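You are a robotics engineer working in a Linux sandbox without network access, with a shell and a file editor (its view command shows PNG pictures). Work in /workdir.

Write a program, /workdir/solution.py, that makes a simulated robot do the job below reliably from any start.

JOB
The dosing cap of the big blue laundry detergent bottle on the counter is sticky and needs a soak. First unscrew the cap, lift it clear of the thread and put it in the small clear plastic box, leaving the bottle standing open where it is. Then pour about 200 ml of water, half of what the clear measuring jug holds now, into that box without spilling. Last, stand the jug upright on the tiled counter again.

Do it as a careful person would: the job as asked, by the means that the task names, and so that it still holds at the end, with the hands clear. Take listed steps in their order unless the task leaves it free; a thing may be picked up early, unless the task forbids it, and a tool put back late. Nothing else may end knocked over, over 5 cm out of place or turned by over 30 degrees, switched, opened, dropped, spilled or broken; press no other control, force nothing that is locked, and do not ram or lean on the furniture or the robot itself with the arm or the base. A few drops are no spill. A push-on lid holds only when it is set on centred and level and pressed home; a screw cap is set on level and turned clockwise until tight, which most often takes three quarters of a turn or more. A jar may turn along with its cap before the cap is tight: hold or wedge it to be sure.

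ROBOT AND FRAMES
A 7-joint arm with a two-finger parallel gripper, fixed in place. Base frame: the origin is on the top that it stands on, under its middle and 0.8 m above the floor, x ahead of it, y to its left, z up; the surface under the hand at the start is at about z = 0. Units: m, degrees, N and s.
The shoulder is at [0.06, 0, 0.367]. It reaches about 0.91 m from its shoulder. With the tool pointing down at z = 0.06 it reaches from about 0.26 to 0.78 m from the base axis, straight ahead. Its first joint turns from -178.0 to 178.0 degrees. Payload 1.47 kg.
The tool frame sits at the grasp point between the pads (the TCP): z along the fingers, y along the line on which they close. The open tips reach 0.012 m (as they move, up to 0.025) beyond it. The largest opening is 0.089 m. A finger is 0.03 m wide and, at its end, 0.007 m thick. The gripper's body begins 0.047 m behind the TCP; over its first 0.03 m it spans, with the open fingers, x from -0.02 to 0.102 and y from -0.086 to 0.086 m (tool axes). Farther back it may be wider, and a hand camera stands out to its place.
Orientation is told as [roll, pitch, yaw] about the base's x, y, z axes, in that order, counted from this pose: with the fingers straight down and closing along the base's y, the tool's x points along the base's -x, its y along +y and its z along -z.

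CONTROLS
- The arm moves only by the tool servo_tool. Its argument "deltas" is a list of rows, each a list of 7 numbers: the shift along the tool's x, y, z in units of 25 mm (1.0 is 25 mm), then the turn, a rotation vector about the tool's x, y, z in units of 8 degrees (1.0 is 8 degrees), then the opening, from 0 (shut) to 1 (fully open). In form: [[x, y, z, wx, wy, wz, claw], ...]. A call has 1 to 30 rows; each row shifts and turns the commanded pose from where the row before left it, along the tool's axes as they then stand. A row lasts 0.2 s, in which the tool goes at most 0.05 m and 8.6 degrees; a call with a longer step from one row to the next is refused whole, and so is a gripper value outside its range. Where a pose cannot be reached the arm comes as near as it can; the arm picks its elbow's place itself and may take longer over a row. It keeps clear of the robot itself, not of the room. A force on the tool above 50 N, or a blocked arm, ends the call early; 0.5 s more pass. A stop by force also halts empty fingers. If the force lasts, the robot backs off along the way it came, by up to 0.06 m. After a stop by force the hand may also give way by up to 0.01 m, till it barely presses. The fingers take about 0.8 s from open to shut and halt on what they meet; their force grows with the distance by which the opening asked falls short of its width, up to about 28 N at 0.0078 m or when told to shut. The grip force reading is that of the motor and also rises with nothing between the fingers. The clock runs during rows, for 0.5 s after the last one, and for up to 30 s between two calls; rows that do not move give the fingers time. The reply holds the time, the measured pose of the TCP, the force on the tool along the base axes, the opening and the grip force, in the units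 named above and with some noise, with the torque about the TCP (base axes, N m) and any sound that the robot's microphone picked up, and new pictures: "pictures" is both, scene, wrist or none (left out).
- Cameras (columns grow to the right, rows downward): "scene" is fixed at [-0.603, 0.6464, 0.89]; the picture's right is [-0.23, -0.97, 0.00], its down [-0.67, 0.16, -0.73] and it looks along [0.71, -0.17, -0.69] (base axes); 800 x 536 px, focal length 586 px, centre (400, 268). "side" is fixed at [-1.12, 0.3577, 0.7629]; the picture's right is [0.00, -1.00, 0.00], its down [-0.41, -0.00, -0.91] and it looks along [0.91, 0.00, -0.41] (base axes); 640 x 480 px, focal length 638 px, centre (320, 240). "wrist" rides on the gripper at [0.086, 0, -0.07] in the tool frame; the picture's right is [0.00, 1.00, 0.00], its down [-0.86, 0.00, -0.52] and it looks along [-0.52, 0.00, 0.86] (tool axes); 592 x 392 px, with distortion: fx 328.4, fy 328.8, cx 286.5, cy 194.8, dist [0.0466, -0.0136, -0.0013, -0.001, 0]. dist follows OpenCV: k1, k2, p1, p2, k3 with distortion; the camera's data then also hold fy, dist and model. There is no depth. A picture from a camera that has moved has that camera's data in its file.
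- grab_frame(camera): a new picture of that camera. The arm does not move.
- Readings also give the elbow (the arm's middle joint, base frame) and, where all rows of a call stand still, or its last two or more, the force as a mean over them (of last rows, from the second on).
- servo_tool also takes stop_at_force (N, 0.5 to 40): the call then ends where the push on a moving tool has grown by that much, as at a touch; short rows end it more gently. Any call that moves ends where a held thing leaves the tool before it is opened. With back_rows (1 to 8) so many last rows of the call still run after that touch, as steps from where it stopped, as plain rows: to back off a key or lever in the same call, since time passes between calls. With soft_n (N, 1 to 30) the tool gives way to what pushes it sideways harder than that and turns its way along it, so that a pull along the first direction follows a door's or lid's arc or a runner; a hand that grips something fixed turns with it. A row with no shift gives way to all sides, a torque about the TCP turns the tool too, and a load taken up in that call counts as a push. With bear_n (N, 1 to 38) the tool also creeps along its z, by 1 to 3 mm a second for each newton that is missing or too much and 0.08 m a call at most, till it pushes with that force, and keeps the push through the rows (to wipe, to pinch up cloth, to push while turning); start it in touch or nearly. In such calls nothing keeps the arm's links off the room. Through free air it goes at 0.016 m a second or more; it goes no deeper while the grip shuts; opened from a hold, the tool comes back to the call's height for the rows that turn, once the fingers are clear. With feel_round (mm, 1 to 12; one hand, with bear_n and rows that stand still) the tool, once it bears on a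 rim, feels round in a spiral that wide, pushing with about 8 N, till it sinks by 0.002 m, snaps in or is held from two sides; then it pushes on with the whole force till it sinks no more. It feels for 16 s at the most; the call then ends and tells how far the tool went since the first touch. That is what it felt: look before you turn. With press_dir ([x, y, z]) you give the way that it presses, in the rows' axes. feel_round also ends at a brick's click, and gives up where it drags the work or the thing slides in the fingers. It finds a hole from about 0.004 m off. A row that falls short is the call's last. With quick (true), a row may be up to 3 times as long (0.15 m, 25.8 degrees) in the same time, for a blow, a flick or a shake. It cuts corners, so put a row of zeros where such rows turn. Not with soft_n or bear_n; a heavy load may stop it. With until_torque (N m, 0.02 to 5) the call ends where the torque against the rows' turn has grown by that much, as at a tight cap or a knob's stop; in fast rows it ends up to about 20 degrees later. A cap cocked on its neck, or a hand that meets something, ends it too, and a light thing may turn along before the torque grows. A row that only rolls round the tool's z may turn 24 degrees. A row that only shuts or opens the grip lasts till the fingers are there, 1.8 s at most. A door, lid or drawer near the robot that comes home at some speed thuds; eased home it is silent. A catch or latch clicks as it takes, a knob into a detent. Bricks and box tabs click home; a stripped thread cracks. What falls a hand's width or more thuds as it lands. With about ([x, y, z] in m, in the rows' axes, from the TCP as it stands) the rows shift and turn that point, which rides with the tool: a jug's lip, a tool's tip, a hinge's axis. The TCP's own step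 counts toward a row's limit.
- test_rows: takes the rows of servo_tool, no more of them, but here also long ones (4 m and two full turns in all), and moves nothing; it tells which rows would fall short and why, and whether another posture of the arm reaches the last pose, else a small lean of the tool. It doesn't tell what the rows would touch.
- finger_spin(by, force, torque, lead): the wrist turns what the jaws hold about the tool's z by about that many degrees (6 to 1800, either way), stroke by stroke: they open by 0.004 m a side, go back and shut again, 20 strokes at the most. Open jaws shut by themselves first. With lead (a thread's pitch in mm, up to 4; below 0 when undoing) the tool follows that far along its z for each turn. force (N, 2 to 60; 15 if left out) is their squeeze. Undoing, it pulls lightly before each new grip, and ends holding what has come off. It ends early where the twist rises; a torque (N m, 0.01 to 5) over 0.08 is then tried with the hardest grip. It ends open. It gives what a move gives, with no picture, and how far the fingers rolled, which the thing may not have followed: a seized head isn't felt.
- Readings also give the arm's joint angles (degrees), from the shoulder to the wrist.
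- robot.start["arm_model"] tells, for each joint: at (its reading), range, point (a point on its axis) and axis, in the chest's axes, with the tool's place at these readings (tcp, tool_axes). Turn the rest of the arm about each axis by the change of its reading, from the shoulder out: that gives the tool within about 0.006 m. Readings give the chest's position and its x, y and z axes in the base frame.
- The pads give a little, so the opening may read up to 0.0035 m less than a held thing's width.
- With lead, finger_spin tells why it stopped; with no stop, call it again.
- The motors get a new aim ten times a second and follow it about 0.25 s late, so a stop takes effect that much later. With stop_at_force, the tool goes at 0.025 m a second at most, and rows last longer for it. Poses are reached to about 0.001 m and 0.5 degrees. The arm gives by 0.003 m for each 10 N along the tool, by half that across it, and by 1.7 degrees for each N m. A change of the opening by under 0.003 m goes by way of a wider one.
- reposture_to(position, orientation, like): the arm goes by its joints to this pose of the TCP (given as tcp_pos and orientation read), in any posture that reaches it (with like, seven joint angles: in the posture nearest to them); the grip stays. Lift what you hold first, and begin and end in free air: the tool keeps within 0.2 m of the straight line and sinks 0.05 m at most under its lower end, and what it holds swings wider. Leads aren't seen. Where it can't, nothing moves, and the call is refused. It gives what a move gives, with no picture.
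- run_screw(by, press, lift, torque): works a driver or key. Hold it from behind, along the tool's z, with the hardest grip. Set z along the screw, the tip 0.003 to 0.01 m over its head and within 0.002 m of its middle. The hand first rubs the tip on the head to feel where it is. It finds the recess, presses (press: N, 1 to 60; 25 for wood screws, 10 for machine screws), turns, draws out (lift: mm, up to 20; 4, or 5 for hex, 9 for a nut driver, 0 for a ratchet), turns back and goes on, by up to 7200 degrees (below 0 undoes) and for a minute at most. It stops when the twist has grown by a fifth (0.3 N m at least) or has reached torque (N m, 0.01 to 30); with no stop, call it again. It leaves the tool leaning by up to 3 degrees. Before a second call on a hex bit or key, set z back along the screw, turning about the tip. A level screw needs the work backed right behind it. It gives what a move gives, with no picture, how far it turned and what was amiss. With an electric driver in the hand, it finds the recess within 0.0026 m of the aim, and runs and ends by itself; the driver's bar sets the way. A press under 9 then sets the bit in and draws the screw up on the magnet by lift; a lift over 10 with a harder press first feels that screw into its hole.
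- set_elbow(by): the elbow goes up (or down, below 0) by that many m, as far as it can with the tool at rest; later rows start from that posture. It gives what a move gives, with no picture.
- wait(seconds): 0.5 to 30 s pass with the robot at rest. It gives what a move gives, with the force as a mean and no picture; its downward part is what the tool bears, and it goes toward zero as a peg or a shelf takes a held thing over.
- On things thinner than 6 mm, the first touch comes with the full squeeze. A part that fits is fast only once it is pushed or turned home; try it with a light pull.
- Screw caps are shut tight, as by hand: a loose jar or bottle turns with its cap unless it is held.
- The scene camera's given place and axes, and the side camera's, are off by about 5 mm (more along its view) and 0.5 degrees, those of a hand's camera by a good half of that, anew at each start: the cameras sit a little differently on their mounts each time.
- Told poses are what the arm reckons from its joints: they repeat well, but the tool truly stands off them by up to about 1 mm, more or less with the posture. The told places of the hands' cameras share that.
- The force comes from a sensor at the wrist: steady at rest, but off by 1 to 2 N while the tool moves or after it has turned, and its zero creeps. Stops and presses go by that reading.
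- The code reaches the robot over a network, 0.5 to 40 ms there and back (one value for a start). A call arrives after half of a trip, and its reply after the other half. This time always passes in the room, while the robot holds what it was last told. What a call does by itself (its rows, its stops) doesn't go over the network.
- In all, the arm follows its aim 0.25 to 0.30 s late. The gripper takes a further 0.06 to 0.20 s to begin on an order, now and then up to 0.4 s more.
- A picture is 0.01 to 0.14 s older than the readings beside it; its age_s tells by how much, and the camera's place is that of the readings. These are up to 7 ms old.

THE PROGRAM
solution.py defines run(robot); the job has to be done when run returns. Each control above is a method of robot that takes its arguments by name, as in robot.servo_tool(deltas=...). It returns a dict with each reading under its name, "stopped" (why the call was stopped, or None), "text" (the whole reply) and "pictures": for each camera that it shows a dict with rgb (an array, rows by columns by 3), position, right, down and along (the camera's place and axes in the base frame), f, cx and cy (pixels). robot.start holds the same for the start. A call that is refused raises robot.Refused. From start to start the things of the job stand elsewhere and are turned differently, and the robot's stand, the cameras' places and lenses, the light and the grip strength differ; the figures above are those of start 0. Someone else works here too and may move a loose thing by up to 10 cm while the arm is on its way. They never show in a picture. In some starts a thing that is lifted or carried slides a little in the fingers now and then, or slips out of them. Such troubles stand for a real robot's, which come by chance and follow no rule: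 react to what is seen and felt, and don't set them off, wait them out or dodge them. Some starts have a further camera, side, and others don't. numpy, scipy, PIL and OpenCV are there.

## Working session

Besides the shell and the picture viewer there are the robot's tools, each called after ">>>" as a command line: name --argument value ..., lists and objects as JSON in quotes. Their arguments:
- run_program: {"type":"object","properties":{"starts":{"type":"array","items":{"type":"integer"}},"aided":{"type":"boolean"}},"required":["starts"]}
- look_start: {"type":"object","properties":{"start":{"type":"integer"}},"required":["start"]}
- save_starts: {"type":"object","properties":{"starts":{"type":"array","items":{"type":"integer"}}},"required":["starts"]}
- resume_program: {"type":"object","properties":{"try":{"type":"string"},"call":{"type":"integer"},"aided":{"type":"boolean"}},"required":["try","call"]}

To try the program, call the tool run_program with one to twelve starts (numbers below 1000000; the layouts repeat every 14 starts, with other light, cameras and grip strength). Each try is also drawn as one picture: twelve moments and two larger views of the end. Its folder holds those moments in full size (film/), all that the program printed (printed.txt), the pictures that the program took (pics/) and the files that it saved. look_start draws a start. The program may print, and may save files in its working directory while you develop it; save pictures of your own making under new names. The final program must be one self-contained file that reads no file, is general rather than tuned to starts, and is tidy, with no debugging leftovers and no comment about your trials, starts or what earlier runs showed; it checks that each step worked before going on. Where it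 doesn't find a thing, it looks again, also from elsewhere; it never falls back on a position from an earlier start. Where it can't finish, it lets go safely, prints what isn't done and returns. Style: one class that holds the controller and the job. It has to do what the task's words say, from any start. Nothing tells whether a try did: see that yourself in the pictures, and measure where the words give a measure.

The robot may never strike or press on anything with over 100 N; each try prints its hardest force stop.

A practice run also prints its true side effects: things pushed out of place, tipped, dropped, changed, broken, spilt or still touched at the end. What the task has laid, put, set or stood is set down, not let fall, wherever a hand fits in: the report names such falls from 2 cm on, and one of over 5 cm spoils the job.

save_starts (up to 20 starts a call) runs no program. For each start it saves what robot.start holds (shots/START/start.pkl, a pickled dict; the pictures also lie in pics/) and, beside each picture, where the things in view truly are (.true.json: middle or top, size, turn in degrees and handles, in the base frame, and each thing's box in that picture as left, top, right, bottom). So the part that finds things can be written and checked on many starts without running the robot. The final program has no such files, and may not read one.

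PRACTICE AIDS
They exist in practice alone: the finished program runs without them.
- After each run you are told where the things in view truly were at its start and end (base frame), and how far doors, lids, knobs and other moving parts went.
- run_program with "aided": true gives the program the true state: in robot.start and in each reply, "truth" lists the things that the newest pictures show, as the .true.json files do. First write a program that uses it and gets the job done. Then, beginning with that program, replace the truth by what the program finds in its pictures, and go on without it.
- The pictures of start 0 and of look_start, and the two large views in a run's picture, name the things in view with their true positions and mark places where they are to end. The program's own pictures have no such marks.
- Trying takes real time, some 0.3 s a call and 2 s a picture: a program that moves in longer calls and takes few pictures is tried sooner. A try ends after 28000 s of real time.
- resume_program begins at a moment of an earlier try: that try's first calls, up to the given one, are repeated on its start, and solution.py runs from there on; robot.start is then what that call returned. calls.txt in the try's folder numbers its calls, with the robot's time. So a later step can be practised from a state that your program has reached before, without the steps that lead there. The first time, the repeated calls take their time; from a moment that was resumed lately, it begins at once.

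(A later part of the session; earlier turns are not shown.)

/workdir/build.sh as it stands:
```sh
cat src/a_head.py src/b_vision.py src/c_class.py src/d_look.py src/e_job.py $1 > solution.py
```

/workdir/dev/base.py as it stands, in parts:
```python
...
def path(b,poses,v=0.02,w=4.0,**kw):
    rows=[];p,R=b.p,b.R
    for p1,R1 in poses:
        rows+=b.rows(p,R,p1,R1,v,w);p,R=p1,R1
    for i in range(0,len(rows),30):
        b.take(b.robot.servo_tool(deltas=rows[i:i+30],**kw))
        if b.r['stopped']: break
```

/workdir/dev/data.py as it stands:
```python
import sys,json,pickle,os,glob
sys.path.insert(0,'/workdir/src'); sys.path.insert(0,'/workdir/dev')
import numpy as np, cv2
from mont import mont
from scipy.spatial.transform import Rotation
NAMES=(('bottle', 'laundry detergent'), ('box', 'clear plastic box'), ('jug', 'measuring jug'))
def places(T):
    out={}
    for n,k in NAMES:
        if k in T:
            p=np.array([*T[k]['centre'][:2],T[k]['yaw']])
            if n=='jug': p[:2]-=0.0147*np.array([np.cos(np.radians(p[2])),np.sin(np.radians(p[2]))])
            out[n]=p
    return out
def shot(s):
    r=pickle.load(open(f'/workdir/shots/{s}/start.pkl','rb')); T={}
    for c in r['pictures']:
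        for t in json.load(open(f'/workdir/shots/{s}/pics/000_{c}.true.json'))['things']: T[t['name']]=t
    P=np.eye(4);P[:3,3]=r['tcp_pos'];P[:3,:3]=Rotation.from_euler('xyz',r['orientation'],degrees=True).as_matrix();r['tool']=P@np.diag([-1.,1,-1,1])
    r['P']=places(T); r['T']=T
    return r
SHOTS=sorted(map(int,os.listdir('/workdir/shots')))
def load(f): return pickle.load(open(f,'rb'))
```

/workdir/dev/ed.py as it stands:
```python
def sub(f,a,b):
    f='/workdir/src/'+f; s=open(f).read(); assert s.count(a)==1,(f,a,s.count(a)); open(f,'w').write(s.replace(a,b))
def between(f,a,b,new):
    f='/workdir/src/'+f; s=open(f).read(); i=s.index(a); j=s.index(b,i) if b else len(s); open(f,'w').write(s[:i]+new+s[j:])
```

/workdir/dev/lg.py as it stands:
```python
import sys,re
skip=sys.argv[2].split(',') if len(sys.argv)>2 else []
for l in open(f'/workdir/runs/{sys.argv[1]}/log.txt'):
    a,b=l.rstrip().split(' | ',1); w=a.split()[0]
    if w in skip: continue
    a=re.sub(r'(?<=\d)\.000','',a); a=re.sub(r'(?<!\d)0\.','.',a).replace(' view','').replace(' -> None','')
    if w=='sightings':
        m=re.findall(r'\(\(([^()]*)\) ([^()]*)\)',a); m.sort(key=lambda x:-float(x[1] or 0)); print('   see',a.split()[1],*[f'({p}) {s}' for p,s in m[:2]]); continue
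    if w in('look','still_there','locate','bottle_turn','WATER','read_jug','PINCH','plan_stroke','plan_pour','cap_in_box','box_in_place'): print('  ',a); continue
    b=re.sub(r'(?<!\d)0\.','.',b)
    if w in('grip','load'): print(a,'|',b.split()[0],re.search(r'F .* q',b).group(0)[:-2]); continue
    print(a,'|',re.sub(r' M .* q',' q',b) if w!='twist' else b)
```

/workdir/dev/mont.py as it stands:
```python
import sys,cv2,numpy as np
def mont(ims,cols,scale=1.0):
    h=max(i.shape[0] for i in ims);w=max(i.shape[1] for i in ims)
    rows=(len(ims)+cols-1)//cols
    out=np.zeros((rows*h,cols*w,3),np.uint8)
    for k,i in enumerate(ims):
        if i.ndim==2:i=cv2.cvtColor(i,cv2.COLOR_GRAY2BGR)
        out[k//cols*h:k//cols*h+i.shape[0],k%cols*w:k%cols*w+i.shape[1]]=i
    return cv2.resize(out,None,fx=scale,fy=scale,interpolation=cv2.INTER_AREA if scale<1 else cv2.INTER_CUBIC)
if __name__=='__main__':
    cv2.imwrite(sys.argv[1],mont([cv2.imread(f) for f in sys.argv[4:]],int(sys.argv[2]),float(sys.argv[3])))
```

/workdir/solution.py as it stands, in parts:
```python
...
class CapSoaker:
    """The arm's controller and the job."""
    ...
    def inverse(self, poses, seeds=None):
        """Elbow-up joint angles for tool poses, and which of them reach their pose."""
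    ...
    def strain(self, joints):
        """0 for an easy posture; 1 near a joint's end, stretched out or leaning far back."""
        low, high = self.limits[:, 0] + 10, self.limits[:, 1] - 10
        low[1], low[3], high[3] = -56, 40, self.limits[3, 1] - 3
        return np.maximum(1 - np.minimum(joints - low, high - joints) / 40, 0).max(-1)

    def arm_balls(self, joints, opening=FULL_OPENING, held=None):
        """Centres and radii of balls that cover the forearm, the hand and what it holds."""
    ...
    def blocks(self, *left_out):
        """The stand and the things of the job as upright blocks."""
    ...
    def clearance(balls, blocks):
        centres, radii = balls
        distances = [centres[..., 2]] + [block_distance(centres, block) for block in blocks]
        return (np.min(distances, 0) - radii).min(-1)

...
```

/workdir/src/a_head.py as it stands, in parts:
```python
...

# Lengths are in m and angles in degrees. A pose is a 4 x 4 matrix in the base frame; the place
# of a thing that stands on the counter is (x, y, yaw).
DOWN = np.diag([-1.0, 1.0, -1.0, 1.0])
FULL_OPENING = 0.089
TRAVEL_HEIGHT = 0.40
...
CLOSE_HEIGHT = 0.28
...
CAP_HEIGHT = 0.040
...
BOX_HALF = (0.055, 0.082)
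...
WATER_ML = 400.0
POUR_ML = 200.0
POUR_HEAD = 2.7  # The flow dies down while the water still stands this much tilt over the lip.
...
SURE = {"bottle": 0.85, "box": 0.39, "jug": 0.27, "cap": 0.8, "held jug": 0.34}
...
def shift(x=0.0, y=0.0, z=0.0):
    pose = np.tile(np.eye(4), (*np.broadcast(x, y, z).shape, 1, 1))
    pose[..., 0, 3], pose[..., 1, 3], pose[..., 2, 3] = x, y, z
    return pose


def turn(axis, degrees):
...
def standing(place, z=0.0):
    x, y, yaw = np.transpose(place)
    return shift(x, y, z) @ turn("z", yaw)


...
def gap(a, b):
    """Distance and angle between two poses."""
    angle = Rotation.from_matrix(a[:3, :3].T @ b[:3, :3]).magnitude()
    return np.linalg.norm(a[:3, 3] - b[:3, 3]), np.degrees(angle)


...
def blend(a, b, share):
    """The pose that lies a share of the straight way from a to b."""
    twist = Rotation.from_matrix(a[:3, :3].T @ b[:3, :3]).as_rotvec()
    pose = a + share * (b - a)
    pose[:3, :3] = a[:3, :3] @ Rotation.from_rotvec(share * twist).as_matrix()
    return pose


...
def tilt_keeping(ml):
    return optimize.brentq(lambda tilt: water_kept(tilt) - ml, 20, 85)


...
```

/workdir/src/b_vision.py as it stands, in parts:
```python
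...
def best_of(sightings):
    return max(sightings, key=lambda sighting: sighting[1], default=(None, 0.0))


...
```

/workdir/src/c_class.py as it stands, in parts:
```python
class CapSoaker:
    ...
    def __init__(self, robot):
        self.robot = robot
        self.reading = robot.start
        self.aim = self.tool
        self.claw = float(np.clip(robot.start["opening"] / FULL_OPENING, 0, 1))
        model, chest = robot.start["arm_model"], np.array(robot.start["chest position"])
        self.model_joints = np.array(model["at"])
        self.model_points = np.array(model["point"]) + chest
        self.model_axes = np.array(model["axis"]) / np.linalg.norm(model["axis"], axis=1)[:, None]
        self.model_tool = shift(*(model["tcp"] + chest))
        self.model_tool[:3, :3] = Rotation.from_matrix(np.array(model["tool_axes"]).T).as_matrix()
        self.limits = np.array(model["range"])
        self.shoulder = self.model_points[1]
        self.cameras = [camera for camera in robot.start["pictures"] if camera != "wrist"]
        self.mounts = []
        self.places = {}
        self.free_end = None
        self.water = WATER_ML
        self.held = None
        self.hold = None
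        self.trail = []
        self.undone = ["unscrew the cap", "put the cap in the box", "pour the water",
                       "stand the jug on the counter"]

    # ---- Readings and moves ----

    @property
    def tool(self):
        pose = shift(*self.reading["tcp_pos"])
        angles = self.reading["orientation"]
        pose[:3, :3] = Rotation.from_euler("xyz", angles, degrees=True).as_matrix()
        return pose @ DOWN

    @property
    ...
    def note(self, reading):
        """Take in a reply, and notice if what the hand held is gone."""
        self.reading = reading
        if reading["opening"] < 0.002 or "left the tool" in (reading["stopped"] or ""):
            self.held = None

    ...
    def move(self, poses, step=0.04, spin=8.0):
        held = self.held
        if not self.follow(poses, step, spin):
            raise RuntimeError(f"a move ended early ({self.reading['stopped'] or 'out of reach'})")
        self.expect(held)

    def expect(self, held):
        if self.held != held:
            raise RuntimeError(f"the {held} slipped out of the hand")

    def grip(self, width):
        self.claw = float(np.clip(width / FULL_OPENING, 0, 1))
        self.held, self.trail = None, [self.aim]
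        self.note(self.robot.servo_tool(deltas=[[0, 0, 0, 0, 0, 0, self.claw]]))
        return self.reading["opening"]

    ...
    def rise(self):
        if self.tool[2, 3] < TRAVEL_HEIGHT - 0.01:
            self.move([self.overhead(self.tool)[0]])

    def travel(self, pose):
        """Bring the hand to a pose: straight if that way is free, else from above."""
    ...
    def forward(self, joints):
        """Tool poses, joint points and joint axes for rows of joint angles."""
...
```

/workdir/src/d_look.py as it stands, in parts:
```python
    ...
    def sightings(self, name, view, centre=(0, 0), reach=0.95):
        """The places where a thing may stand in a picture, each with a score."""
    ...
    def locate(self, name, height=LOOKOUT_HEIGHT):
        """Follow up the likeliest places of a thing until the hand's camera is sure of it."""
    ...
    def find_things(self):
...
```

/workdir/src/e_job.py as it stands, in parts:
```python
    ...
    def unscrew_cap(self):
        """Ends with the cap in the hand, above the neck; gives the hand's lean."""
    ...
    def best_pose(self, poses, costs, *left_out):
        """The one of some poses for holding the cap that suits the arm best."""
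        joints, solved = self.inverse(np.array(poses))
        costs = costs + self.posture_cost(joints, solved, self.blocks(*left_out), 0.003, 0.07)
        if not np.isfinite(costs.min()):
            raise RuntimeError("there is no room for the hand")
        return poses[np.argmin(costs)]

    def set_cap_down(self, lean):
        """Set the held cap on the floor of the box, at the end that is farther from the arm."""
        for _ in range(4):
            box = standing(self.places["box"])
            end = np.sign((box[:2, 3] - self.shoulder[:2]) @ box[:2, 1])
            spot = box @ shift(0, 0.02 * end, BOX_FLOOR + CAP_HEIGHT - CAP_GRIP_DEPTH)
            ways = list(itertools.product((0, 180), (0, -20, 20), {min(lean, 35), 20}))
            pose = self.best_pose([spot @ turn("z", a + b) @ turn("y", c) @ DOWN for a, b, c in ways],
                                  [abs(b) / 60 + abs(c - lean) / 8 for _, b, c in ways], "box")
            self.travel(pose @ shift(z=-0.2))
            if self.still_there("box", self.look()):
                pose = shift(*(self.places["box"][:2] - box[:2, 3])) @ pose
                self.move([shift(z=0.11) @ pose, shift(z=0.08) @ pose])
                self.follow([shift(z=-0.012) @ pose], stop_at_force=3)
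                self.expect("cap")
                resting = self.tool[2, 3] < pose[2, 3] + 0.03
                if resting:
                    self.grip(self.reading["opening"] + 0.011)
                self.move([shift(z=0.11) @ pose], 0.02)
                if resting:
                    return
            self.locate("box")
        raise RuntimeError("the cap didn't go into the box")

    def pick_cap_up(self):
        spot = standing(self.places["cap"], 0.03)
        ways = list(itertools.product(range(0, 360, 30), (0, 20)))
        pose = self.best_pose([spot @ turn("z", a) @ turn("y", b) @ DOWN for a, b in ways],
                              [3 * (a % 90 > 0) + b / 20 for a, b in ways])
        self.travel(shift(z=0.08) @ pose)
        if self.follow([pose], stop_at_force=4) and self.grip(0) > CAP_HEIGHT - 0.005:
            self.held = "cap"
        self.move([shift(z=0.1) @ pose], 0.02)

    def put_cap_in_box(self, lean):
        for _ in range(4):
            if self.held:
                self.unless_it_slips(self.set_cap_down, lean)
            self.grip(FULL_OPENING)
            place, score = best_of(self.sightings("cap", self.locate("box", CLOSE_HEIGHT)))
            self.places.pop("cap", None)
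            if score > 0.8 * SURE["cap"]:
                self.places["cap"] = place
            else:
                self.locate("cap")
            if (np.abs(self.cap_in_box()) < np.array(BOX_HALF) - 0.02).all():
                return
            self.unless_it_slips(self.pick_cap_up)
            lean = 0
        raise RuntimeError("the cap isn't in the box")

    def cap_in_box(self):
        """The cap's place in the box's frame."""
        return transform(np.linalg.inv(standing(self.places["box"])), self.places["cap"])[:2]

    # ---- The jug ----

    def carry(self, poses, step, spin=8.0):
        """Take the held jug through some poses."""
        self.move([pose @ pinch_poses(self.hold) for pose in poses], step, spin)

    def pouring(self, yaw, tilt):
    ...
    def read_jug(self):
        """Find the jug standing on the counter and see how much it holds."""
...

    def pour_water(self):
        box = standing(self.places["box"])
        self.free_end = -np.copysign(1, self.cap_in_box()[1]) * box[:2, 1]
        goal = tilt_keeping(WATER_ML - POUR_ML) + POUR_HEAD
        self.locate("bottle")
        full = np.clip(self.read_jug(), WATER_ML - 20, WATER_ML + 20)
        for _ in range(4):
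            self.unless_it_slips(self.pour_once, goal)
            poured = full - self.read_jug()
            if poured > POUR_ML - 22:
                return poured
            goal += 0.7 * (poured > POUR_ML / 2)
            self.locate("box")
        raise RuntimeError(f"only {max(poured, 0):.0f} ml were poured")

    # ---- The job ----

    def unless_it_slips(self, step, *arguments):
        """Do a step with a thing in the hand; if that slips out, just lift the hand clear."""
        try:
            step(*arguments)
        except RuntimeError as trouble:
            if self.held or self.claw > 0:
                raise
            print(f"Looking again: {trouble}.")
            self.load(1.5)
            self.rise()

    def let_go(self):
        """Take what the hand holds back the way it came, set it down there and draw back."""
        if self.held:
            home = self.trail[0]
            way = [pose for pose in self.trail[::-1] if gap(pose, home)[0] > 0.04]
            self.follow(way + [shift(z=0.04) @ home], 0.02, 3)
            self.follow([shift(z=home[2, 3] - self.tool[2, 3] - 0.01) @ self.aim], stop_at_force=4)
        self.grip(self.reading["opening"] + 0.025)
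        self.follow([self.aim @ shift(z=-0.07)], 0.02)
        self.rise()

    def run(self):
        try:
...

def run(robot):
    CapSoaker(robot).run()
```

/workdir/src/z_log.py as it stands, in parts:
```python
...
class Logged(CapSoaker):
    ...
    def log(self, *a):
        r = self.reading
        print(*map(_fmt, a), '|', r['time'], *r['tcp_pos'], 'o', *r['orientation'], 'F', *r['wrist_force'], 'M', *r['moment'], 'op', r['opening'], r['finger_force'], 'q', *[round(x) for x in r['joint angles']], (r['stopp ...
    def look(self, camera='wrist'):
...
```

```bash
cd /workdir/dev && python - <<'E'
from ed import *
sub('e_job.py','''        """Set the held cap on the floor of the box, at the end that is farther from the arm."""
''','''        """Set the held cap on the floor of the box, at the end that is farther from the arm."""
        self.expect("cap")
''')
between('e_job.py','    def pick_cap_up','    def cap_in_box','''    def pick_cap_up(self):
        """Take the cap from where it lies; gives the hand's lean."""
        spot = standing(self.places["cap"], 0.03)
        ways = list(itertools.product(range(0, 360, 30), (0, 20)))
        pose = self.best_pose([spot @ turn("z", a) @ turn("y", b) @ DOWN for a, b in ways],
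                              [3 * (a % 90 > 0) + b / 20 for a, b in ways])
        self.travel(shift(z=0.08) @ pose)
        if self.follow([pose], stop_at_force=4) and self.grip(0) > CAP_HEIGHT - 0.005:
            self.held = "cap"
        self.move([shift(z=0.1) @ pose], 0.02)
        return np.degrees(np.arccos(min(-pose[2, 2], 1)))

    def bring_cap(self):
        lean = self.pick_cap_up() if "cap" in self.places else self.unscrew_cap()
        self.steps_done = 1
        self.set_cap_down(lean)

    def find_cap(self):
        """Look for the cap in the box, then elsewhere; tells whether it lies off its bottle."""
        self.grip(FULL_OPENING)
        place, score = best_of(self.sightings("cap", self.locate("box", CLOSE_HEIGHT)))
        self.places.pop("cap", None)
        if score > 0.8 * SURE["cap"]:
            self.places["cap"] = place
        else:
            self.locate("bottle")
            self.attempt(self.locate, "cap")
        return "cap" in self.places

    def put_cap_in_box(self):
        for _ in range(4):
            self.attempt(self.bring_cap)
            if self.find_cap() and (np.abs(self.cap_in_box()) < np.array(BOX_HALF) - 0.02).all():
                return
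        raise RuntimeError("the cap isn't in the box")

''')
between('e_job.py','    def pour_water','def run(robot)','''    def pour_water(self):
        """Ends with the jug on the counter; gives the ml that it has lost."""
        box = standing(self.places["box"])
        self.free_end = -np.copysign(1, self.cap_in_box()[1]) * box[:2, 1]
        goal = tilt_keeping(WATER_ML - POUR_ML) + POUR_HEAD
        self.locate("bottle")
        full = np.clip(self.read_jug(), WATER_ML - 20, WATER_ML + 20)
        for _ in range(4):
            self.attempt(self.pour_once, goal)
            poured = full - self.read_jug()
            if poured > POUR_ML - 22:
                return poured
            goal += 0.7 * (poured > POUR_ML / 2)
            self.locate("box")
        raise RuntimeError(f"only {max(poured, 0):.0f} ml were poured")

    # ---- The job ----

    def attempt(self, step, *arguments):
        """Do a step; if it goes wrong, get the hand free for another look."""
        try:
            step(*arguments)
        except (RuntimeError, self.robot.Refused) as trouble:
            print(f"Looking again: {trouble}.")
            self.let_go()

    def let_go(self):
        """Take what the hand holds back the way it came, set it down there and draw back."""
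        if self.held:
            home = self.trail[0]
            way = [pose for pose in self.trail[::-1] if gap(pose, home)[0] > 0.04]
            self.follow(way + [shift(z=0.04) @ home], 0.02, 3)
        if self.held:
            self.follow([shift(z=home[2, 3] - self.tool[2, 3] - 0.01) @ self.aim], stop_at_force=4)
        self.grip(self.reading["opening"] + 0.025)
        if self.tool[2, 3] < TRAVEL_HEIGHT - 0.07:
            self.follow([self.aim @ shift(z=-0.07)], 0.02)
        self.rise()

    def run(self):
        try:
            self.find_things()
            self.put_cap_in_box()
            self.steps_done = 2
            poured = self.pour_water()
            self.steps_done = 4
            self.rise()
            print(f"Done: the cap soaks in about {poured:.0f} ml and the jug stands again.")
        except (RuntimeError, self.robot.Refused) as trouble:
            print(f"Stopped: {trouble}. Not done: {', '.join(STEPS[self.steps_done:])}.")
            try:
                self.let_go()
            except (RuntimeError, self.robot.Refused) as further:
                print(f"The hand could not draw back: {further}.")


''')
between('c_class.py','        self.undone =','\n    # ---- Readings','        self.steps_done = 0\n')
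sub('a_head.py','''# Lengths are in m''','''STEPS = ("unscrew the cap", "put the cap in the box", "pour the water",
         "stand the jug on the counter", "draw the hand back")

# Lengths are in m''')
E
cat > ../src/z_fake.py <<'E'

# pretend that the cap slips out
class Fake(Logged):
    calls = 0
    def follow(self, poses, *a, **k):
        if self.held == 'cap':
            self.calls += 1
            if self.calls == self.when[0]:
                end = blend(self.aim, poses[-1], self.when[1])
                Logged.follow(self, [end])
                self.robot.servo_tool(deltas=[[0, 0, 0, 0, 0, 0, .8]]); self.note(self.robot.servo_tool(deltas=[[0, 0, 0, 0, 0, 0, 0]]))
                self.log('DROP'); print('drop at', self.reading['tcp_pos'])
                return False
        return Logged.follow(self, poses, *a, **k)
    def go_by_joints(self, leg):
        if self.held == 'cap' and self.calls < self.when[0]: return self.move(list(self.forward(leg)[0]))
        return Logged.go_by_joints(self, leg)
def run(robot):
    rng = np.random.default_rng(int(robot.start['pictures']['scene']['rgb'].sum()))
    a = Fake(robot); a.file = open('log.txt', 'w'); a.when = [(1, .01), (1, .7), (2, .5), (2, .8), (3, .5)][rng.integers(5)]
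    a.run()
E
cd .. && sh build.sh "src/z_log.py src/z_fake.py" && python -c "import solution"
```

```text
(no output)
```

>>> run_program --starts '[0,1,4,7,9,11,12,13]'

```text
start 0: the program ran to its end; ended at 148 s after 103 calls; force stops 0; side effects: none; picture: runs/024_start0/film.png
truly, at the start (base frame, m): laundry detergent middle [0.08, 0.755, 0.142], turned 124.0 degrees; lid middle [0.08, 0.755, 0.267], turned 124.0 degrees; clear plastic box middle [0.297, 0.586, 0.03], turned -78.0 degrees; measuring jug middle [0.169, 0.389, 0.073], turned -78.0 degrees; tiled counter top [0.24, 0.25, 0.0], turned -90.0 degrees; bottle cap middle [0.504, 0.376, 0.229], turned -140.0 degrees; bottle cap middle [0.592, 0.417, 0.319], turned -125.0 degrees; shoe soap bottle middle [0.504, 0.376, 0.117], turned -140.0 degrees
truly, at the end (base frame, m): laundry detergent middle [0.08, 0.755, 0.142], turned 124.0 degrees; lid middle [0.416, 0.926, -0.137], turned 52.0 degrees; clear plastic box middle [0.298, 0.585, 0.03], turned -77.0 degrees; measuring jug middle [0.169, 0.389, 0.073], turned -78.0 degrees; tiled counter top [0.24, 0.25, 0.0], turned -90.0 degrees; spray switch middle [0.399, 0.887, 0.325], turned to -0.0 degrees (shut 0.0, open 22.0); spray head middle [0.419, 0.883, 0.305], turned to 0.0 degrees (shut -25.0, open 30.0); tap gooseneck middle [0.517, 0.894, 0.404], turned to 0.0 degrees (shut -20.0, open 15.0)
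truly, parts that move: spray head turns from -25 (shut) to 30 (open) degrees: 0 at the start, 0 to 0 on the way, 0 at the end; tap gooseneck turns from -20 (shut) to 15 (open) degrees: 0 at the start, 0 to 0 on the way, 0 at the end; spray switch turns from 0 (shut) to 22 (open) degrees: -0 at the start, -0 to -0 on the way, -0 at the end
drop at [0.1752, 0.6683, 0.4066]
Looking again: a move ended early (out of reach).
Looking again: there is no room for the hand.
Looking again: there is no room for the hand.
Looking again: there is no room for the hand.
Stopped: the cap isn't in the box. Not done: put the cap in the box, pour the water, stand the jug on the counter, draw the hand back.

start 1: the program ran to its end; ended at 228 s after 119 calls; force stops 0; side effects: none; picture: runs/024_start1/film.png
truly, at the start (base frame, m): laundry detergent middle [0.669, 0.053, 0.142], turned 139.0 degrees; lid middle [0.669, 0.053, 0.267], turned 139.0 degrees; clear plastic box middle [0.437, -0.297, 0.03], turned -168.0 degrees; measuring jug middle [0.209, -0.229, 0.073], turned 30.0 degrees; tiled counter top [0.1, -0.24, 0.0], turned -180.0 degrees; bottle cap middle [0.226, -0.504, 0.229], turned 130.0 degrees; bottle cap middle [0.267, -0.592, 0.319], turned 145.0 degrees; spray head middle [0.733, -0.419, 0.305], turned to 0.0 degrees (shut -25.0, open 30.0); clear lid middle [0.441, -0.296, 0.003], turned -168.0 degrees
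truly, at the end (base frame, m): laundry detergent middle [0.669, 0.054, 0.142], turned 140.0 degrees; lid middle [0.444, -0.315, 0.028], turned 174.0 degrees; clear plastic box middle [0.437, -0.298, 0.03], turned -168.0 degrees; measuring jug middle [0.209, -0.228, 0.073], turned 26.0 degrees; tiled counter top [0.1, -0.24, 0.0], turned -180.0 degrees; bottle cap middle [0.226, -0.504, 0.229], turned 130.0 degrees; bottle cap middle [0.267, -0.592, 0.319], turned 145.0 degrees; shoe soap bottle middle [0.226, -0.504, 0.117], turned 130.0 degrees
truly, parts that move: spray head turns from -25 (shut) to 30 (open) degrees: 0 at the start, 0 to 0 on the way, 0 at the end; tap gooseneck turns from -20 (shut) to 15 (open) degrees: 0 at the start, 0 to 0 on the way, 0 at the end; left insole heel turns from -75 (shut) to 75 (open) degrees: -2.6 at the start, -2.6 to -2.6 on the way, -2.6 at the end; tap lever turns from 0 (shut) to 90 (open) degrees: 0 at the start, 0 to 0 on the way, 0 at the end; right insole toe turns from -75 (shut) to 75 (open) degrees: -0 at the start, -0 to -0 on the way, -0 at the end; right insole heel turns from -75 (shut) to 75 (open) degrees: 0 at the start, 0 to 0 on the way, 0 at the end; tap spout turns from -70 (shut) to 70 (open) degrees: 0 at the start, 0 to 0 on the way, 0 at the end
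drop at [0.555, -0.1305, 0.4015]
Looking again: a move ended early (out of reach).
Done: the cap soaks in about 197 ml and the jug stands again.

start 4: the program ran to its end; ended at 227 s after 111 calls; force stops 0; side effects: none; picture: runs/024_start4/film.png
truly, at the start (base frame, m): laundry detergent middle [0.363, 0.414, 0.142], turned -22.0 degrees; lid middle [0.363, 0.414, 0.267], turned -22.0 degrees; clear plastic box middle [0.66, 0.169, 0.03], turned -123.0 degrees; measuring jug middle [0.24, 0.227, 0.073], turned -117.0 degrees; tiled counter top [0.382, -0.028, 0.0], turned -135.0 degrees; bottle cap middle [0.658, -0.126, 0.229], turned 175.0 degrees; bottle cap middle [0.749, -0.159, 0.319], turned -170.0 degrees
truly, at the end (base frame, m): laundry detergent middle [0.363, 0.414, 0.142], turned -20.0 degrees; lid middle [0.674, 0.151, 0.028], turned 65.0 degrees; clear plastic box middle [0.66, 0.169, 0.03], turned -123.0 degrees; measuring jug middle [0.242, 0.227, 0.073], turned -114.0 degrees; tiled counter top [0.382, -0.028, 0.0], turned -135.0 degrees
truly, parts that move: spray head turns from -25 (shut) to 30 (open) degrees: 0 at the start, 0 to 0 on the way, 0 at the end; tap gooseneck turns from -20 (shut) to 15 (open) degrees: 0 at the start, 0 to 0 on the way, 0 at the end; right insole heel turns from -75 (shut) to 75 (open) degrees: 0 at the start, 0 to 0 on the way, 0 at the end; right insole toe turns from -75 (shut) to 75 (open) degrees: -0 at the start, -0 to -0 on the way, -0 at the end; tap lever turns from 0 (shut) to 90 (open) degrees: 0 at the start, 0 to 0 on the way, 0 at the end
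drop at [0.519, 0.2868, 0.3995]
Looking again: a move ended early (out of reach).
Done: the cap soaks in about 207 ml and the jug stands again.

start 7: the program ran to its end; ended at 403 s after 289 calls; force stops 0; side effects: none; picture: runs/024_start7/film.png
truly, at the start (base frame, m): laundry detergent middle [-0.002, 0.526, 0.142], turned 64.0 degrees; lid middle [-0.002, 0.526, 0.267], turned 64.0 degrees; clear plastic box middle [0.347, 0.286, 0.03], turned -78.0 degrees; measuring jug middle [0.269, 0.113, 0.073], turned -11.0 degrees; tiled counter top [0.29, -0.05, 0.0], turned -90.0 degrees; spray switch middle [0.449, 0.587, 0.325], turned to -0.0 degrees (shut 0.0, open 22.0); spray head middle [0.469, 0.583, 0.305], turned to 0.0 degrees (shut -25.0, open 30.0); tap gooseneck middle [0.567, 0.594, 0.404], turned to 0.0 degrees (shut -20.0, open 15.0); tap spout middle [0.66, 0.605, 0.303], turned to 0.0 degrees (shut -70.0, open 70.0)
truly, at the end (base frame, m): laundry detergent middle [-0.003, 0.526, 0.142], turned 65.0 degrees; lid middle [0.43, 0.713, -0.12], turned 173.0 degrees; clear plastic box middle [0.347, 0.286, 0.03], turned -78.0 degrees; measuring jug middle [0.269, 0.113, 0.073], turned -11.0 degrees; tiled counter top [0.29, -0.05, 0.0], turned -90.0 degrees; spray switch middle [0.449, 0.587, 0.325], turned to -0.0 degrees (shut 0.0, open 22.0)
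truly, parts that move: spray switch turns from 0 (shut) to 22 (open) degrees: -0 at the start, -0 to -0 on the way, -0 at the end; spray head turns from -25 (shut) to 30 (open) degrees: 0 at the start, 0 to 0 on the way, 0 at the end; tap gooseneck turns from -20 (shut) to 15 (open) degrees: 0 at the start, 0 to 0 on the way, 0 at the end; tap spout turns from -70 (shut) to 70 (open) degrees: 0 at the start, 0 to 0 on the way, 0 at the end; tap lever turns from 0 (shut) to 90 (open) degrees: 0 at the start, 0 to 0 on the way, 0 at the end
Looking again: a move ended early (stopped in row 14: the held thing left the tool; the commanded pose is now the measured one).
Looking again: the cap was not found.
Looking again: the fingers didn't close on the cap.
Looking again: the cap was not found.
Looking again: the hand didn't get round the cap.
Looking again: the cap was not found.
Looking again: the hand didn't get round the cap.
Looking again: the cap was not found.
Stopped: the cap isn't in the box. Not done: put the cap in the box, pour the water, stand the jug on the counter, draw the hand back.

start 9: the program ran to its end; ended at 229 s after 112 calls; force stops 0; side effects: none; picture: runs/024_start9/film.png
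truly, at the start (base frame, m): laundry detergent middle [0.379, 0.057, 0.142], turned 95.0 degrees; lid middle [0.379, 0.057, 0.267], turned 95.0 degrees; clear plastic box middle [0.313, 0.347, 0.03], turned 12.0 degrees; measuring jug middle [0.538, 0.245, 0.073], turned -72.0 degrees; tiled counter top [0.65, 0.29, 0.0], turned 0.0 degrees; spray head middle [0.017, 0.469, 0.305], turned to 0.0 degrees (shut -25.0, open 30.0); tap gooseneck middle [0.006, 0.566, 0.404], turned to 0.0 degrees (shut -20.0, open 15.0); bottle cap middle [0.483, 0.642, 0.319], turned -35.0 degrees; tap spout middle [-0.005, 0.66, 0.303], turned to 0.0 degrees (shut -70.0, open 70.0); bottle cap middle [0.524, 0.554, 0.229], turned -50.0 degrees; tap lever middle [0.027, 0.66, 0.212], turned to 0.0 degrees (shut 0.0, open 90.0)
truly, at the end (base frame, m): laundry detergent middle [0.378, 0.055, 0.142], turned 100.0 degrees; lid middle [0.306, 0.365, 0.028], turned 25.0 degrees; clear plastic box middle [0.314, 0.348, 0.03], turned 12.0 degrees; measuring jug middle [0.539, 0.247, 0.073], turned -70.0 degrees; tiled counter top [0.65, 0.29, 0.0], turned 0.0 degrees; bottle cap middle [0.524, 0.554, 0.229], turned -50.0 degrees; bottle cap middle [0.483, 0.642, 0.319], turned -35.0 degrees; shoe soap bottle middle [0.524, 0.554, 0.117], turned -50.0 degrees
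truly, parts that move: spray head turns from -25 (shut) to 30 (open) degrees: 0 at the start, 0 to 0 on the way, 0 at the end; tap gooseneck turns from -20 (shut) to 15 (open) degrees: 0 at the start, 0 to 0 on the way, 0 at the end; tap spout turns from -70 (shut) to 70 (open) degrees: 0 at the start, 0 to 0 on the way, 0 at the end; tap lever turns from 0 (shut) to 90 (open) degrees: 0 at the start, 0 to 0 on the way, 0 at the end; right insole heel turns from -75 (shut) to 75 (open) degrees: 0 at the start, 0 to 0 on the way, 0 at the end; right insole toe turns from -75 (shut) to 75 (open) degrees: -0 at the start, -0 to -0 on the way, -0 at the end
drop at [0.3444, 0.2117, 0.4011]
Looking again: a move ended early (out of reach).
Done: the cap soaks in about 211 ml and the jug stands again.

start 11: the program ran to its end; ended at 289 s after 159 calls; force stops 0; side effects: none; picture: runs/024_start11/film.png
truly, at the start (base frame, m): laundry detergent middle [0.553, -0.039, 0.142], turned -96.0 degrees; lid middle [0.553, -0.039, 0.267], turned -96.0 degrees; clear plastic box middle [0.436, -0.297, 0.03], turned -168.0 degrees; measuring jug middle [0.204, -0.251, 0.073], turned 171.0 degrees; tiled counter top [0.1, -0.24, 0.0], turned 180.0 degrees
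truly, at the end (base frame, m): laundry detergent middle [0.553, -0.039, 0.142], turned -95.0 degrees; lid middle [0.438, -0.299, 0.042], turned 179.0 degrees; clear plastic box middle [0.436, -0.298, 0.03], turned -168.0 degrees; measuring jug middle [0.203, -0.251, 0.073], turned 171.0 degrees; tiled counter top [0.1, -0.24, 0.0], turned 180.0 degrees; bottle cap middle [0.226, -0.504, 0.229], turned 130.0 degrees; bottle cap middle [0.267, -0.592, 0.319], turned 145.0 degrees; shoe soap bottle middle [0.226, -0.504, 0.117], turned 130.0 degrees; clear lid middle [0.441, -0.296, 0.002], turned -168.0 degrees
truly, parts that move: spray switch turns from 0 (shut) to 22 (open) degrees: -0 at the start, -0 to -0 on the way, -0 at the end; spray head turns from -25 (shut) to 30 (open) degrees: 0 at the start, 0 to 0 on the way, 0 at the end; tap gooseneck turns from -20 (shut) to 15 (open) degrees: 0 at the start, 0 to 0 on the way, 0 at the end; right insole heel turns from -75 (shut) to 75 (open) degrees: 0 at the start, 0 to 0 on the way, 0 at the end; tap spout turns from -70 (shut) to 70 (open) degrees: 0 at the start, 0 to 0 on the way, 0 at the end; right insole toe turns from -75 (shut) to 75 (open) degrees: -0 at the start, -0 to -0 on the way, -0 at the end; tile cleaner bottle trigger turns from 0 (shut) to 20 (open) degrees: -0 at the start, -0 to -0 on the way, -0 at the end
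drop at [0.4961, -0.1778, 0.401]
Looking again: a move ended early (out of reach).
Done: the cap soaks in about 192 ml and the jug stands again.

start 12: the program ran to its end; ended at 121 s after 74 calls; force stops 0; side effects: laundry detergent/cap was dropped, not set down; picture: runs/024_start12/film.png
truly, at the start (base frame, m): laundry detergent middle [0.497, 0.038, 0.142], turned -171.0 degrees; lid middle [0.497, 0.038, 0.267], turned -171.0 degrees; clear plastic box middle [0.313, 0.347, 0.03], turned 12.0 degrees; measuring jug middle [0.461, 0.173, 0.073], turned 1.0 degrees; tiled counter top [0.65, 0.29, 0.0], turned 0.0 degrees
truly, at the end (base frame, m): laundry detergent middle [0.498, 0.04, 0.142], turned -168.0 degrees; lid middle [0.441, 0.266, 0.02], turned -80.0 degrees; clear plastic box middle [0.313, 0.347, 0.03], turned 12.0 degrees; measuring jug middle [0.461, 0.173, 0.073], turned 1.0 degrees; tiled counter top [0.65, 0.29, 0.0], turned 0.0 degrees; spray head middle [0.017, 0.469, 0.305], turned to 0.0 degrees (shut -25.0, open 30.0); bottle cap middle [0.524, 0.554, 0.229], turned -50.0 degrees; bottle cap middle [0.483, 0.642, 0.319], turned -35.0 degrees; tap gooseneck middle [0.006, 0.566, 0.404], turned to 0.0 degrees (shut -20.0, open 15.0); clear lid middle [0.309, 0.346, 0.003], turned 12.0 degrees; green basin middle [0.275, 0.551, 0.04], turned 0.0 degrees; shoe soap bottle middle [0.524, 0.554, 0.117], turned -50.0 degrees; big water bottle middle [0.483, 0.642, 0.162], turned -35.0 degrees
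truly, parts that move: spray head turns from -25 (shut) to 30 (open) degrees: 0 at the start, 0 to 0 on the way, 0 at the end; tap gooseneck turns from -20 (shut) to 15 (open) degrees: 0 at the start, 0 to 0 on the way, 0 at the end; right insole heel turns from -75 (shut) to 75 (open) degrees: 0 at the start, 0 to 0 on the way, 0 at the end; tap lever turns from 0 (shut) to 90 (open) degrees: 0 at the start, 0 to 0 on the way, 0 at the end
drop at [0.3737, 0.2946, 0.4006]
Looking again: a move ended early (out of reach).
Looking again: there is no room for the hand.
Looking again: there is no room for the hand.
Looking again: there is no room for the hand.
Stopped: the cap isn't in the box. Not done: put the cap in the box, pour the water, stand the jug on the counter, draw the hand back.

start 13: the program ran to its end; ended at 241 s after 118 calls; force stops 0; side effects: none; picture: runs/024_start13/film.png
truly, at the start (base frame, m): laundry detergent middle [0.439, 0.032, 0.142], turned -21.0 degrees; lid middle [0.439, 0.032, 0.267], turned -21.0 degrees; clear plastic box middle [0.313, 0.347, 0.03], turned 12.0 degrees; measuring jug middle [0.723, 0.04, 0.073], turned -21.0 degrees; tiled counter top [0.65, 0.29, 0.0], turned 0.0 degrees
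truly, at the end (base frame, m): laundry detergent middle [0.439, 0.0, 0.142], turned 27.0 degrees; lid middle [0.329, 0.364, 0.036], turned -9.0 degrees; clear plastic box middle [0.318, 0.351, 0.03], turned 11.0 degrees; measuring jug middle [0.722, 0.041, 0.073], turned -18.0 degrees; tiled counter top [0.65, 0.29, 0.0], turned 0.0 degrees; right insole heel middle [0.719, 0.181, 0.003], turned to 0.0 degrees (shut -75.0, open 75.0)
truly, parts that move: spray head turns from -25 (shut) to 30 (open) degrees: 0 at the start, 0 to 0 on the way, 0 at the end; tap gooseneck turns from -20 (shut) to 15 (open) degrees: 0 at the start, 0 to 0 on the way, 0 at the end; right insole heel turns from -75 (shut) to 75 (open) degrees: 0 at the start, 0 to 0 on the way, 0 at the end; tap lever turns from 0 (shut) to 90 (open) degrees: 0 at the start, 0 to 0 on the way, 0 at the end; left insole toe turns from -75 (shut) to 75 (open) degrees: -0.1 at the start, -0.1 to -0.1 on the way, -0.1 at the end; right insole toe turns from -75 (shut) to 75 (open) degrees: -0 at the start, -0 to -0 on the way, -0 at the end
drop at [0.4427, 0.0308, 0.3415]
Looking again: a move ended early (out of reach).
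Done: the cap soaks in about 188 ml and the jug stands again.
```

```bash
cd /workdir && for s in 12 13 11; do echo == $s; python dev/lg.py 024_start$s twist | awk '/DROP/{f=1} f' | grep -v "^   look\|see box\|see bottle" | head -$((s==12?16:34)) | cut -c1-170; done
```

```text
== 12
DROP | 88.5 .3737 .2946 .4006 o .2 -.1 -144.2 F .1 .6 -.5 q 15 -10 26 115 4 75 4
grip .025 -> .025 | 89.7 F .1 .6 -.6 M -.07 -.03 -.01 op .0248 .1
grip .089 -> .089 | 91.1 F .4 .7 -.3 M -.08 .01 -.02 op .0887 .1
reposture (53.845 -17.070 0 125.150 .004 61.912 -.015) | 92.7 .3141 .3485 .3999 o -.2 9.9 -126.3 F -.1 .4 -.4 q 52 -17 1 125 1 62 0
follow (T(.315 .349 .280)) .040 8 -> True | 94.3 .3153 .3484 .2797 o .2 10.1 -126.2 F .0 .1 -.4 q 51 -10 3 139 0 41 0
   locate box .280 ->
   see cap (.443 .260 -5) .727
   cap_in_box -> (.109 -.110)
grip .114 -> .089 | 95.7 F .1 .3 -.6 M -.01 -.05 -.04 op .0887 .0
follow (T(.307 .339 .349)) .020 -> True | 97.5 .3077 .3384 .3495 o .2 10.2 -126.2 F -.1 .3 -.6 q 51 -18 3 134 1 53 -1
follow (T(.308 .338 .400)) .040 8 -> True | 98.9 .3082 .3383 .3999 o .2 10.2 -126.2 F -.2 .3 -.4 q 50 -20 3 127 1 62 -1
grip .089 -> .089 | 99.7 F -.2 .5 -.4 M -.05 -.08 -.05 op .0887 .1
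follow (T(.316 .349 .280)) .040 8 -> True | 101.6 .316 .3488 .2801 o .2 10.1 -126.2 F -.1 .6 -.1 q 50 -10 4 139 1 41 -1
   locate box .280 ->
   see cap (.443 .260 -5) .728
   cap_in_box -> (.110 -.111)
== 13
DROP | 84.9 .4427 .0308 .3415 o .6 -.1 -69.6 F -.2 -.3 11.7 q 13 -18 -8 132 -2 64 -104
follow (T(.440 .031 .315)) .020 3 -> False | 93.9 .4397 .03 .3216 o .0 .1 37.2 F -.4 .3 .6 q 85 -50 -64 131 -44 80 -175 stopped in row 10: the held thing left the tool; t
grip .025 -> .025 | 95.1 F -.4 .4 .7 M -.07 -.06 .0 op .0248 .1
follow (T(.440 .030 .392)) .020 -> True | 96.9 .4393 .0303 .3921 o .0 .1 37.2 F -.4 .4 .7 q 89 -52 -58 122 -42 92 -174
grip .089 -> .089 | 98.2 F -.6 .5 .7 M -.07 -.09 .01 op .0887 .1
reposture (53.994 -16.355 0 124.520 .005 61.832 -0) | 103.3 .316 .3522 .4 o .0 10.0 -125.8 F .0 .0 .1 q 54 -16 0 124 0 62 0
follow (T(.316 .352 .280)) .040 8 -> True | 105.1 .3158 .3515 .2798 o .0 9.9 -126.3 F -.1 -.1 -.1 q 54 -10 0 139 0 41 0
   locate box .280 ->
   see cap (.192 .354 0) .951
   cap_in_box -> (-.118 .029)
follow (T(.192 .354 .110)) .040 8 -> True | 108.1 .1924 .3536 .1092 o .0 .0 179.6 F .3 -.3 -.3 q 58 10 11 148 -5 22 74
follow (T(.192 .354 .030)) (stop_at_force 4) -> True | 111.9 .1918 .3536 .0293 o .0 .0 179.6 F -.1 .1 -.1 q 63 27 4 145 -12 8 79
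grip 0 -> .058 | 113.6 F .0 .2 .0 M -.03 .0 .0 op .058 27.4
follow (T(.192 .354 .130)) .020 8 -> True | 115.6 .1916 .3536 .1301 o .0 .0 179.6 F .0 .1 -.3 q 57 6 12 148 -3 26 72
follow (T(.310 .367 .234)) .040 8 -> True | 117.5 .3096 .3666 .2342 o -.1 .0 -169.6 F -.1 .2 -.1 q 48 2 7 131 0 47 46
   still_there box -> True
follow (T(.310 .367 .114)) .040 8 -> True | 119.7 .3095 .3666 .1139 o -.1 .0 -169.6 F .0 .4 .1 q 49 18 6 134 -4 27 48
follow (T(.310 .367 .022)) (stop_at_force 3) -> False | 123.7 .3101 .3664 .0392 o -.1 .0 -169.6 F -.2 .1 1.3 q 51 31 4 132 -7 17 50 stopped in row 3: the force on the too
grip .069 -> .069 | 124.9 F -.1 .0 .0 M .01 -.02 .0 op .0689 .0
follow (T(.310 .367 .144)) .020 8 -> True | 127.1 .3103 .3664 .1438 o .1 .0 -169.1 F -.1 .0 .0 q 48 14 8 134 -4 32 47
grip .089 -> .089 | 128.3 F .0 .0 -.1 M .0 .0 .0 op .0887 .1
follow (T(.317 .351 .280)) .040 8 -> True | 130.5 .316 .3511 .2803 o -.1 10.0 -126.0 F -.1 .1 .1 q 46 -10 8 139 2 41 -2
   locate box .280 ->
   see cap (.305 .365 -5) .883
   cap_in_box -> (-.005 .020)
   cap_in_box -> (-.005 .020)
follow (T(.316 .351 .400)) .040 8 -> True | 133.1 .3158 .3511 .3998 o -.1 10.0 -126.1 F -.3 .0 .0 q 45 -17 8 125 3 62 -2
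reposture (4.651 -25.548 0 122.449 .006 73.096 0) | 134.7 .4469 .0302 .4597 o -.4 9.9 -175.2 F -.6 -.1 .0 q 5 -25 0 122 0 73 0
follow (T(.447 .031 .460)) .040 8 -> True | 136.2 .4466 .0325 .4597 o .4 10.2 -175.5 F -.5 -.6 -.1 q 5 -26 0 123 0 73 1
   locate bottle ->
grip .089 -> .089 | 137.9 F -.4 -.3 .1 M .04 -.05 .01 op .0887 .2
reposture (3.923 10.369 0 98.922 .003 50.711 -0) | 139.4 .6679 .0417 .4 o .1 19.7 -176.0 F -.5 .0 .3 q 4 11 0 98 0 51 0
follow (T(.668 .042 .280)) .040 8 -> True | 141.2 .6689 .0423 .2796 o -.3 20.2 -176.1 F -.5 -.3 .3 q 4 17 0 111 0 32 0
   see jug (.710 .045 -21) .517 (.722 .023 -9) .102
== 11
DROP | 90.0 .4961 -.1778 .401 o .2 .3 -123.4 F .1 -.1 .0 q -33 -2 10 107 1 75 -79
grip .025 -> .025 | 91.1 F .1 -.1 .1 M .01 .02 .0 op .0249 .1
grip .089 -> .089 | 92.9 F .1 -.2 .0 M .03 .02 .0 op .0889 .1
follow (T(.405 -.271 .280)) .040 8 -> True | 96.3 .4062 -.2718 .2805 o -.1 20.1 142.1 F .4 .1 .2 q -49 -14 11 147 6 27 -5
   locate box .280 ->
   see cap
follow (T(.406 -.272 .400)) .040 8 -> True | 98.7 .4065 -.2724 .4007 o -.1 20.1 142.3 F .1 -.3 -.2 q -48 -23 9 134 6 49 -5
reposture (-4.488 -19.974 0 121.793 -.012 58.176 .017) | 100.5 .5149 -.0354 .4603 o .3 20.1 175.6 F .3 .0 -.3 q -5 -20 0 122 0 58 0
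follow (T(.515 -.036 .460)) .040 8 -> True | 101.7 .5148 -.0366 .4592 o -.3 19.9 175.3 F .4 -.2 -.2 q -5 -20 0 122 0 58 0
   locate bottle ->
   see cap
   see cap (.378 -.018 -20) .932
follow (T(.424 -.020 .460)) .040 8 -> True | 104.3 .4236 -.0206 .4596 o -.1 10.1 176.7 F .4 -.4 -.5 q -4 -30 1 126 0 74 0
   see cap
   see cap (.357 -.027 85) .387
   see cap (.379 -.016 -20) .932
follow (T(.530 -.036 .460)) .040 8 -> True | 106.9 .5299 -.0371 .4602 o -.3 19.8 175.6 F .2 -.2 .1 q -4 -17 0 119 0 58 0
   see cap (.349 -.019 85) .512
   see cap
   see cap (.379 -.015 -20) .935
reposture (-50.443 -8.942 0 108.218 19.677 75.283 -76.463) | 110.1 .4083 -.3062 .4598 o -.1 20.1 -158.1 F .4 -.1 -.2 q -47 -9 -4 108 19 75 -76
follow (T(.409 -.306 .460)) .040 8 -> True | 111.2 .4086 -.3057 .4598 o -.1 20.0 -158.2 F .4 -.1 -.3 q -47 -9 -3 108 19 75 -76
   see cap (.377 -.023 45) .792
   see cap
   see cap (.379 -.018 -20) .933
reposture (-15.796 -25.723 0 121.980 -25.466 99.760 121.274) | 116.8 .2959 -.1809 .4596 o .0 30.2 42.2 F -.3 .2 -.1 q -17 -26 1 122 -25 100 121
follow (T(.296 -.181 .460)) .040 8 -> True | 117.9 .2972 -.1818 .4605 o -.2 29.8 42.1 F -.2 .2 -.1 q -17 -26 1 122 -25 99 121
   see cap (.384 -.023 -15) .782
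   see cap
   see cap (.378 -.018 -20) .932
follow (T(.425 -.017 .460)) .040 8 -> True | 123.3 .4261 -.0173 .461 o -.3 10.3 177.3 F .5 -.1 .0 q 25 -32 -20 125 -12 75 11
   see cap
   see cap
   see cap (.378 -.016 -20) .934
```

View /workdir/runs/024_start13/film.png

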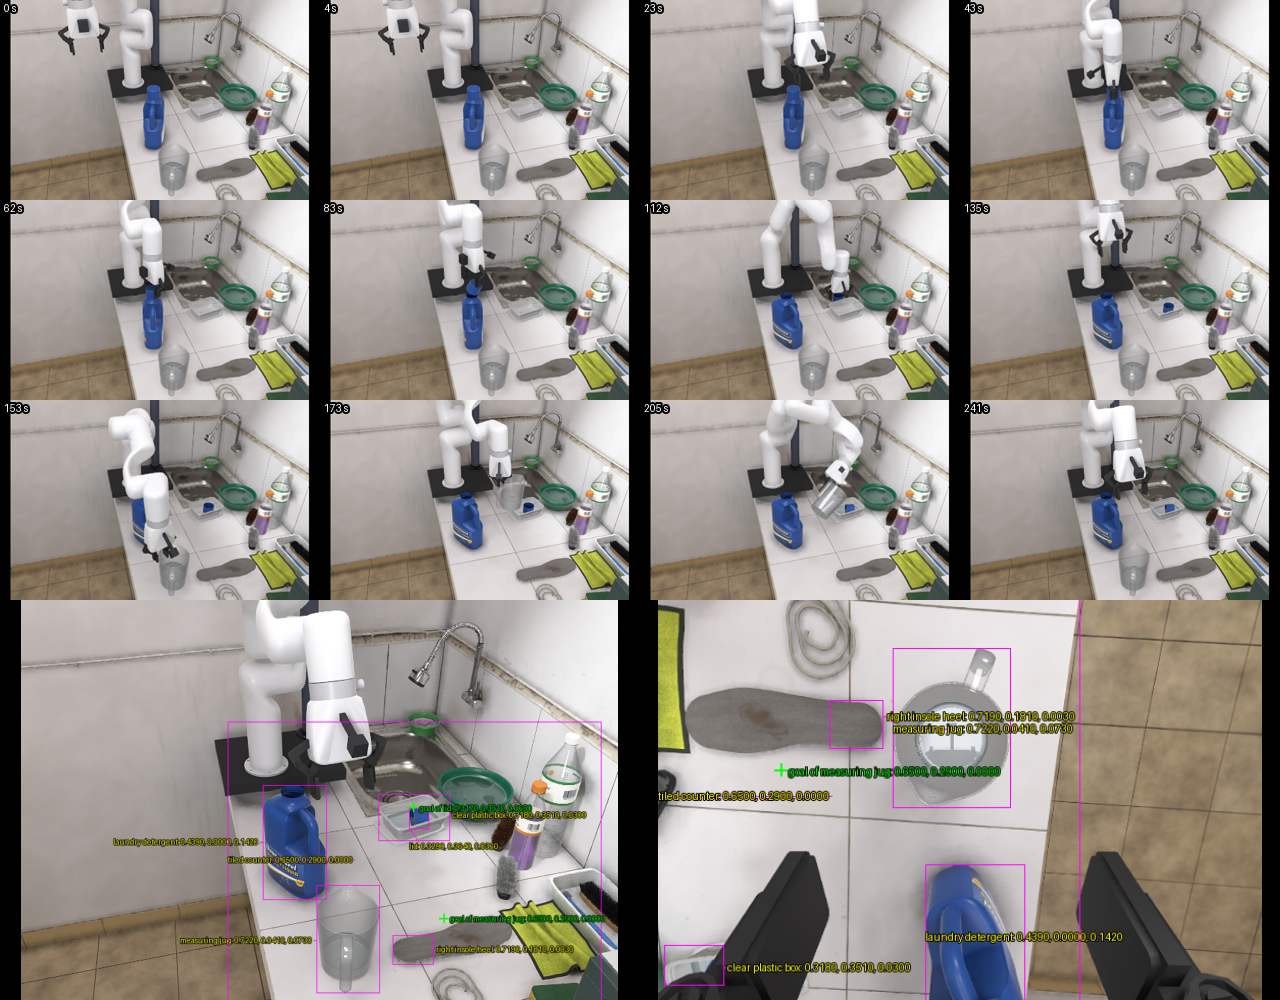

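```bash
cd /workdir/dev && cat > pk.py <<'E'
from data import *
sys.path.insert(0,'/workdir')
from solution import *
class R:
    def __init__(s,r): s.start=r
a=CapSoaker(R(shot(12))); a.places=dict(shot(12)['P'])
for c in ((.443,.260,-5),(.441,.266,0)):
  a.places['cap']=np.array(c); spot=standing(c,.03)
  for b in (0,20,35):
    poses=np.array([spot@turn('z',x)@turn('y',b)@DOWN for x in range(0,360,15)])
    j,s=a.inverse(poses); balls=a.arm_balls(j,.07)
    print(b,*[f'{r*1000:.0f}{"" if k and st<1 else "x"}' for r,k,st in zip(a.clearance(balls,a.blocks()),s,a.strain(j))])
E
python pk.py
```

```text
0 -50 -50 -41x -33x -32 -54 -70 -70 -53 -31 -33 -41 -50 -50 -41 -33 -26 -33 -37 -37 -32 -26 -33 -41
20 -52 -42x -28x -18x -33x -45 -45 -45 -45 -32 -17 -28 -42 -52 -52 -52 -53 -50 -64 -64 -50 -53 -52 -53
35 -49 -34x -21x -15x -21x -26 -29 -28 -25 -20 -15 -21 -35 -49 -57 -59 -68 -68 -74 -73 -68 -67 -58 -57
0 -45 -43 -32x -25x -35 -58 -70 -67 -45 -23 -28 -39 -45 -43 -32 -25 -21 -28 -31 -30 -25 -22 -28 -39
20 -44 -33x -19x -17x -31x -43 -45 -45 -37 -23 -12 -27 -40 -47 -44 -47 -46 -50 -61 -56 -44 -47 -46 -48
35 -40 -26x -14x -10x -16x -21 -23 -22 -18 -13 -11 -18 -34 -47 -51 -56 -63 -60 -77 -66 -63 -60 -50 -50
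```

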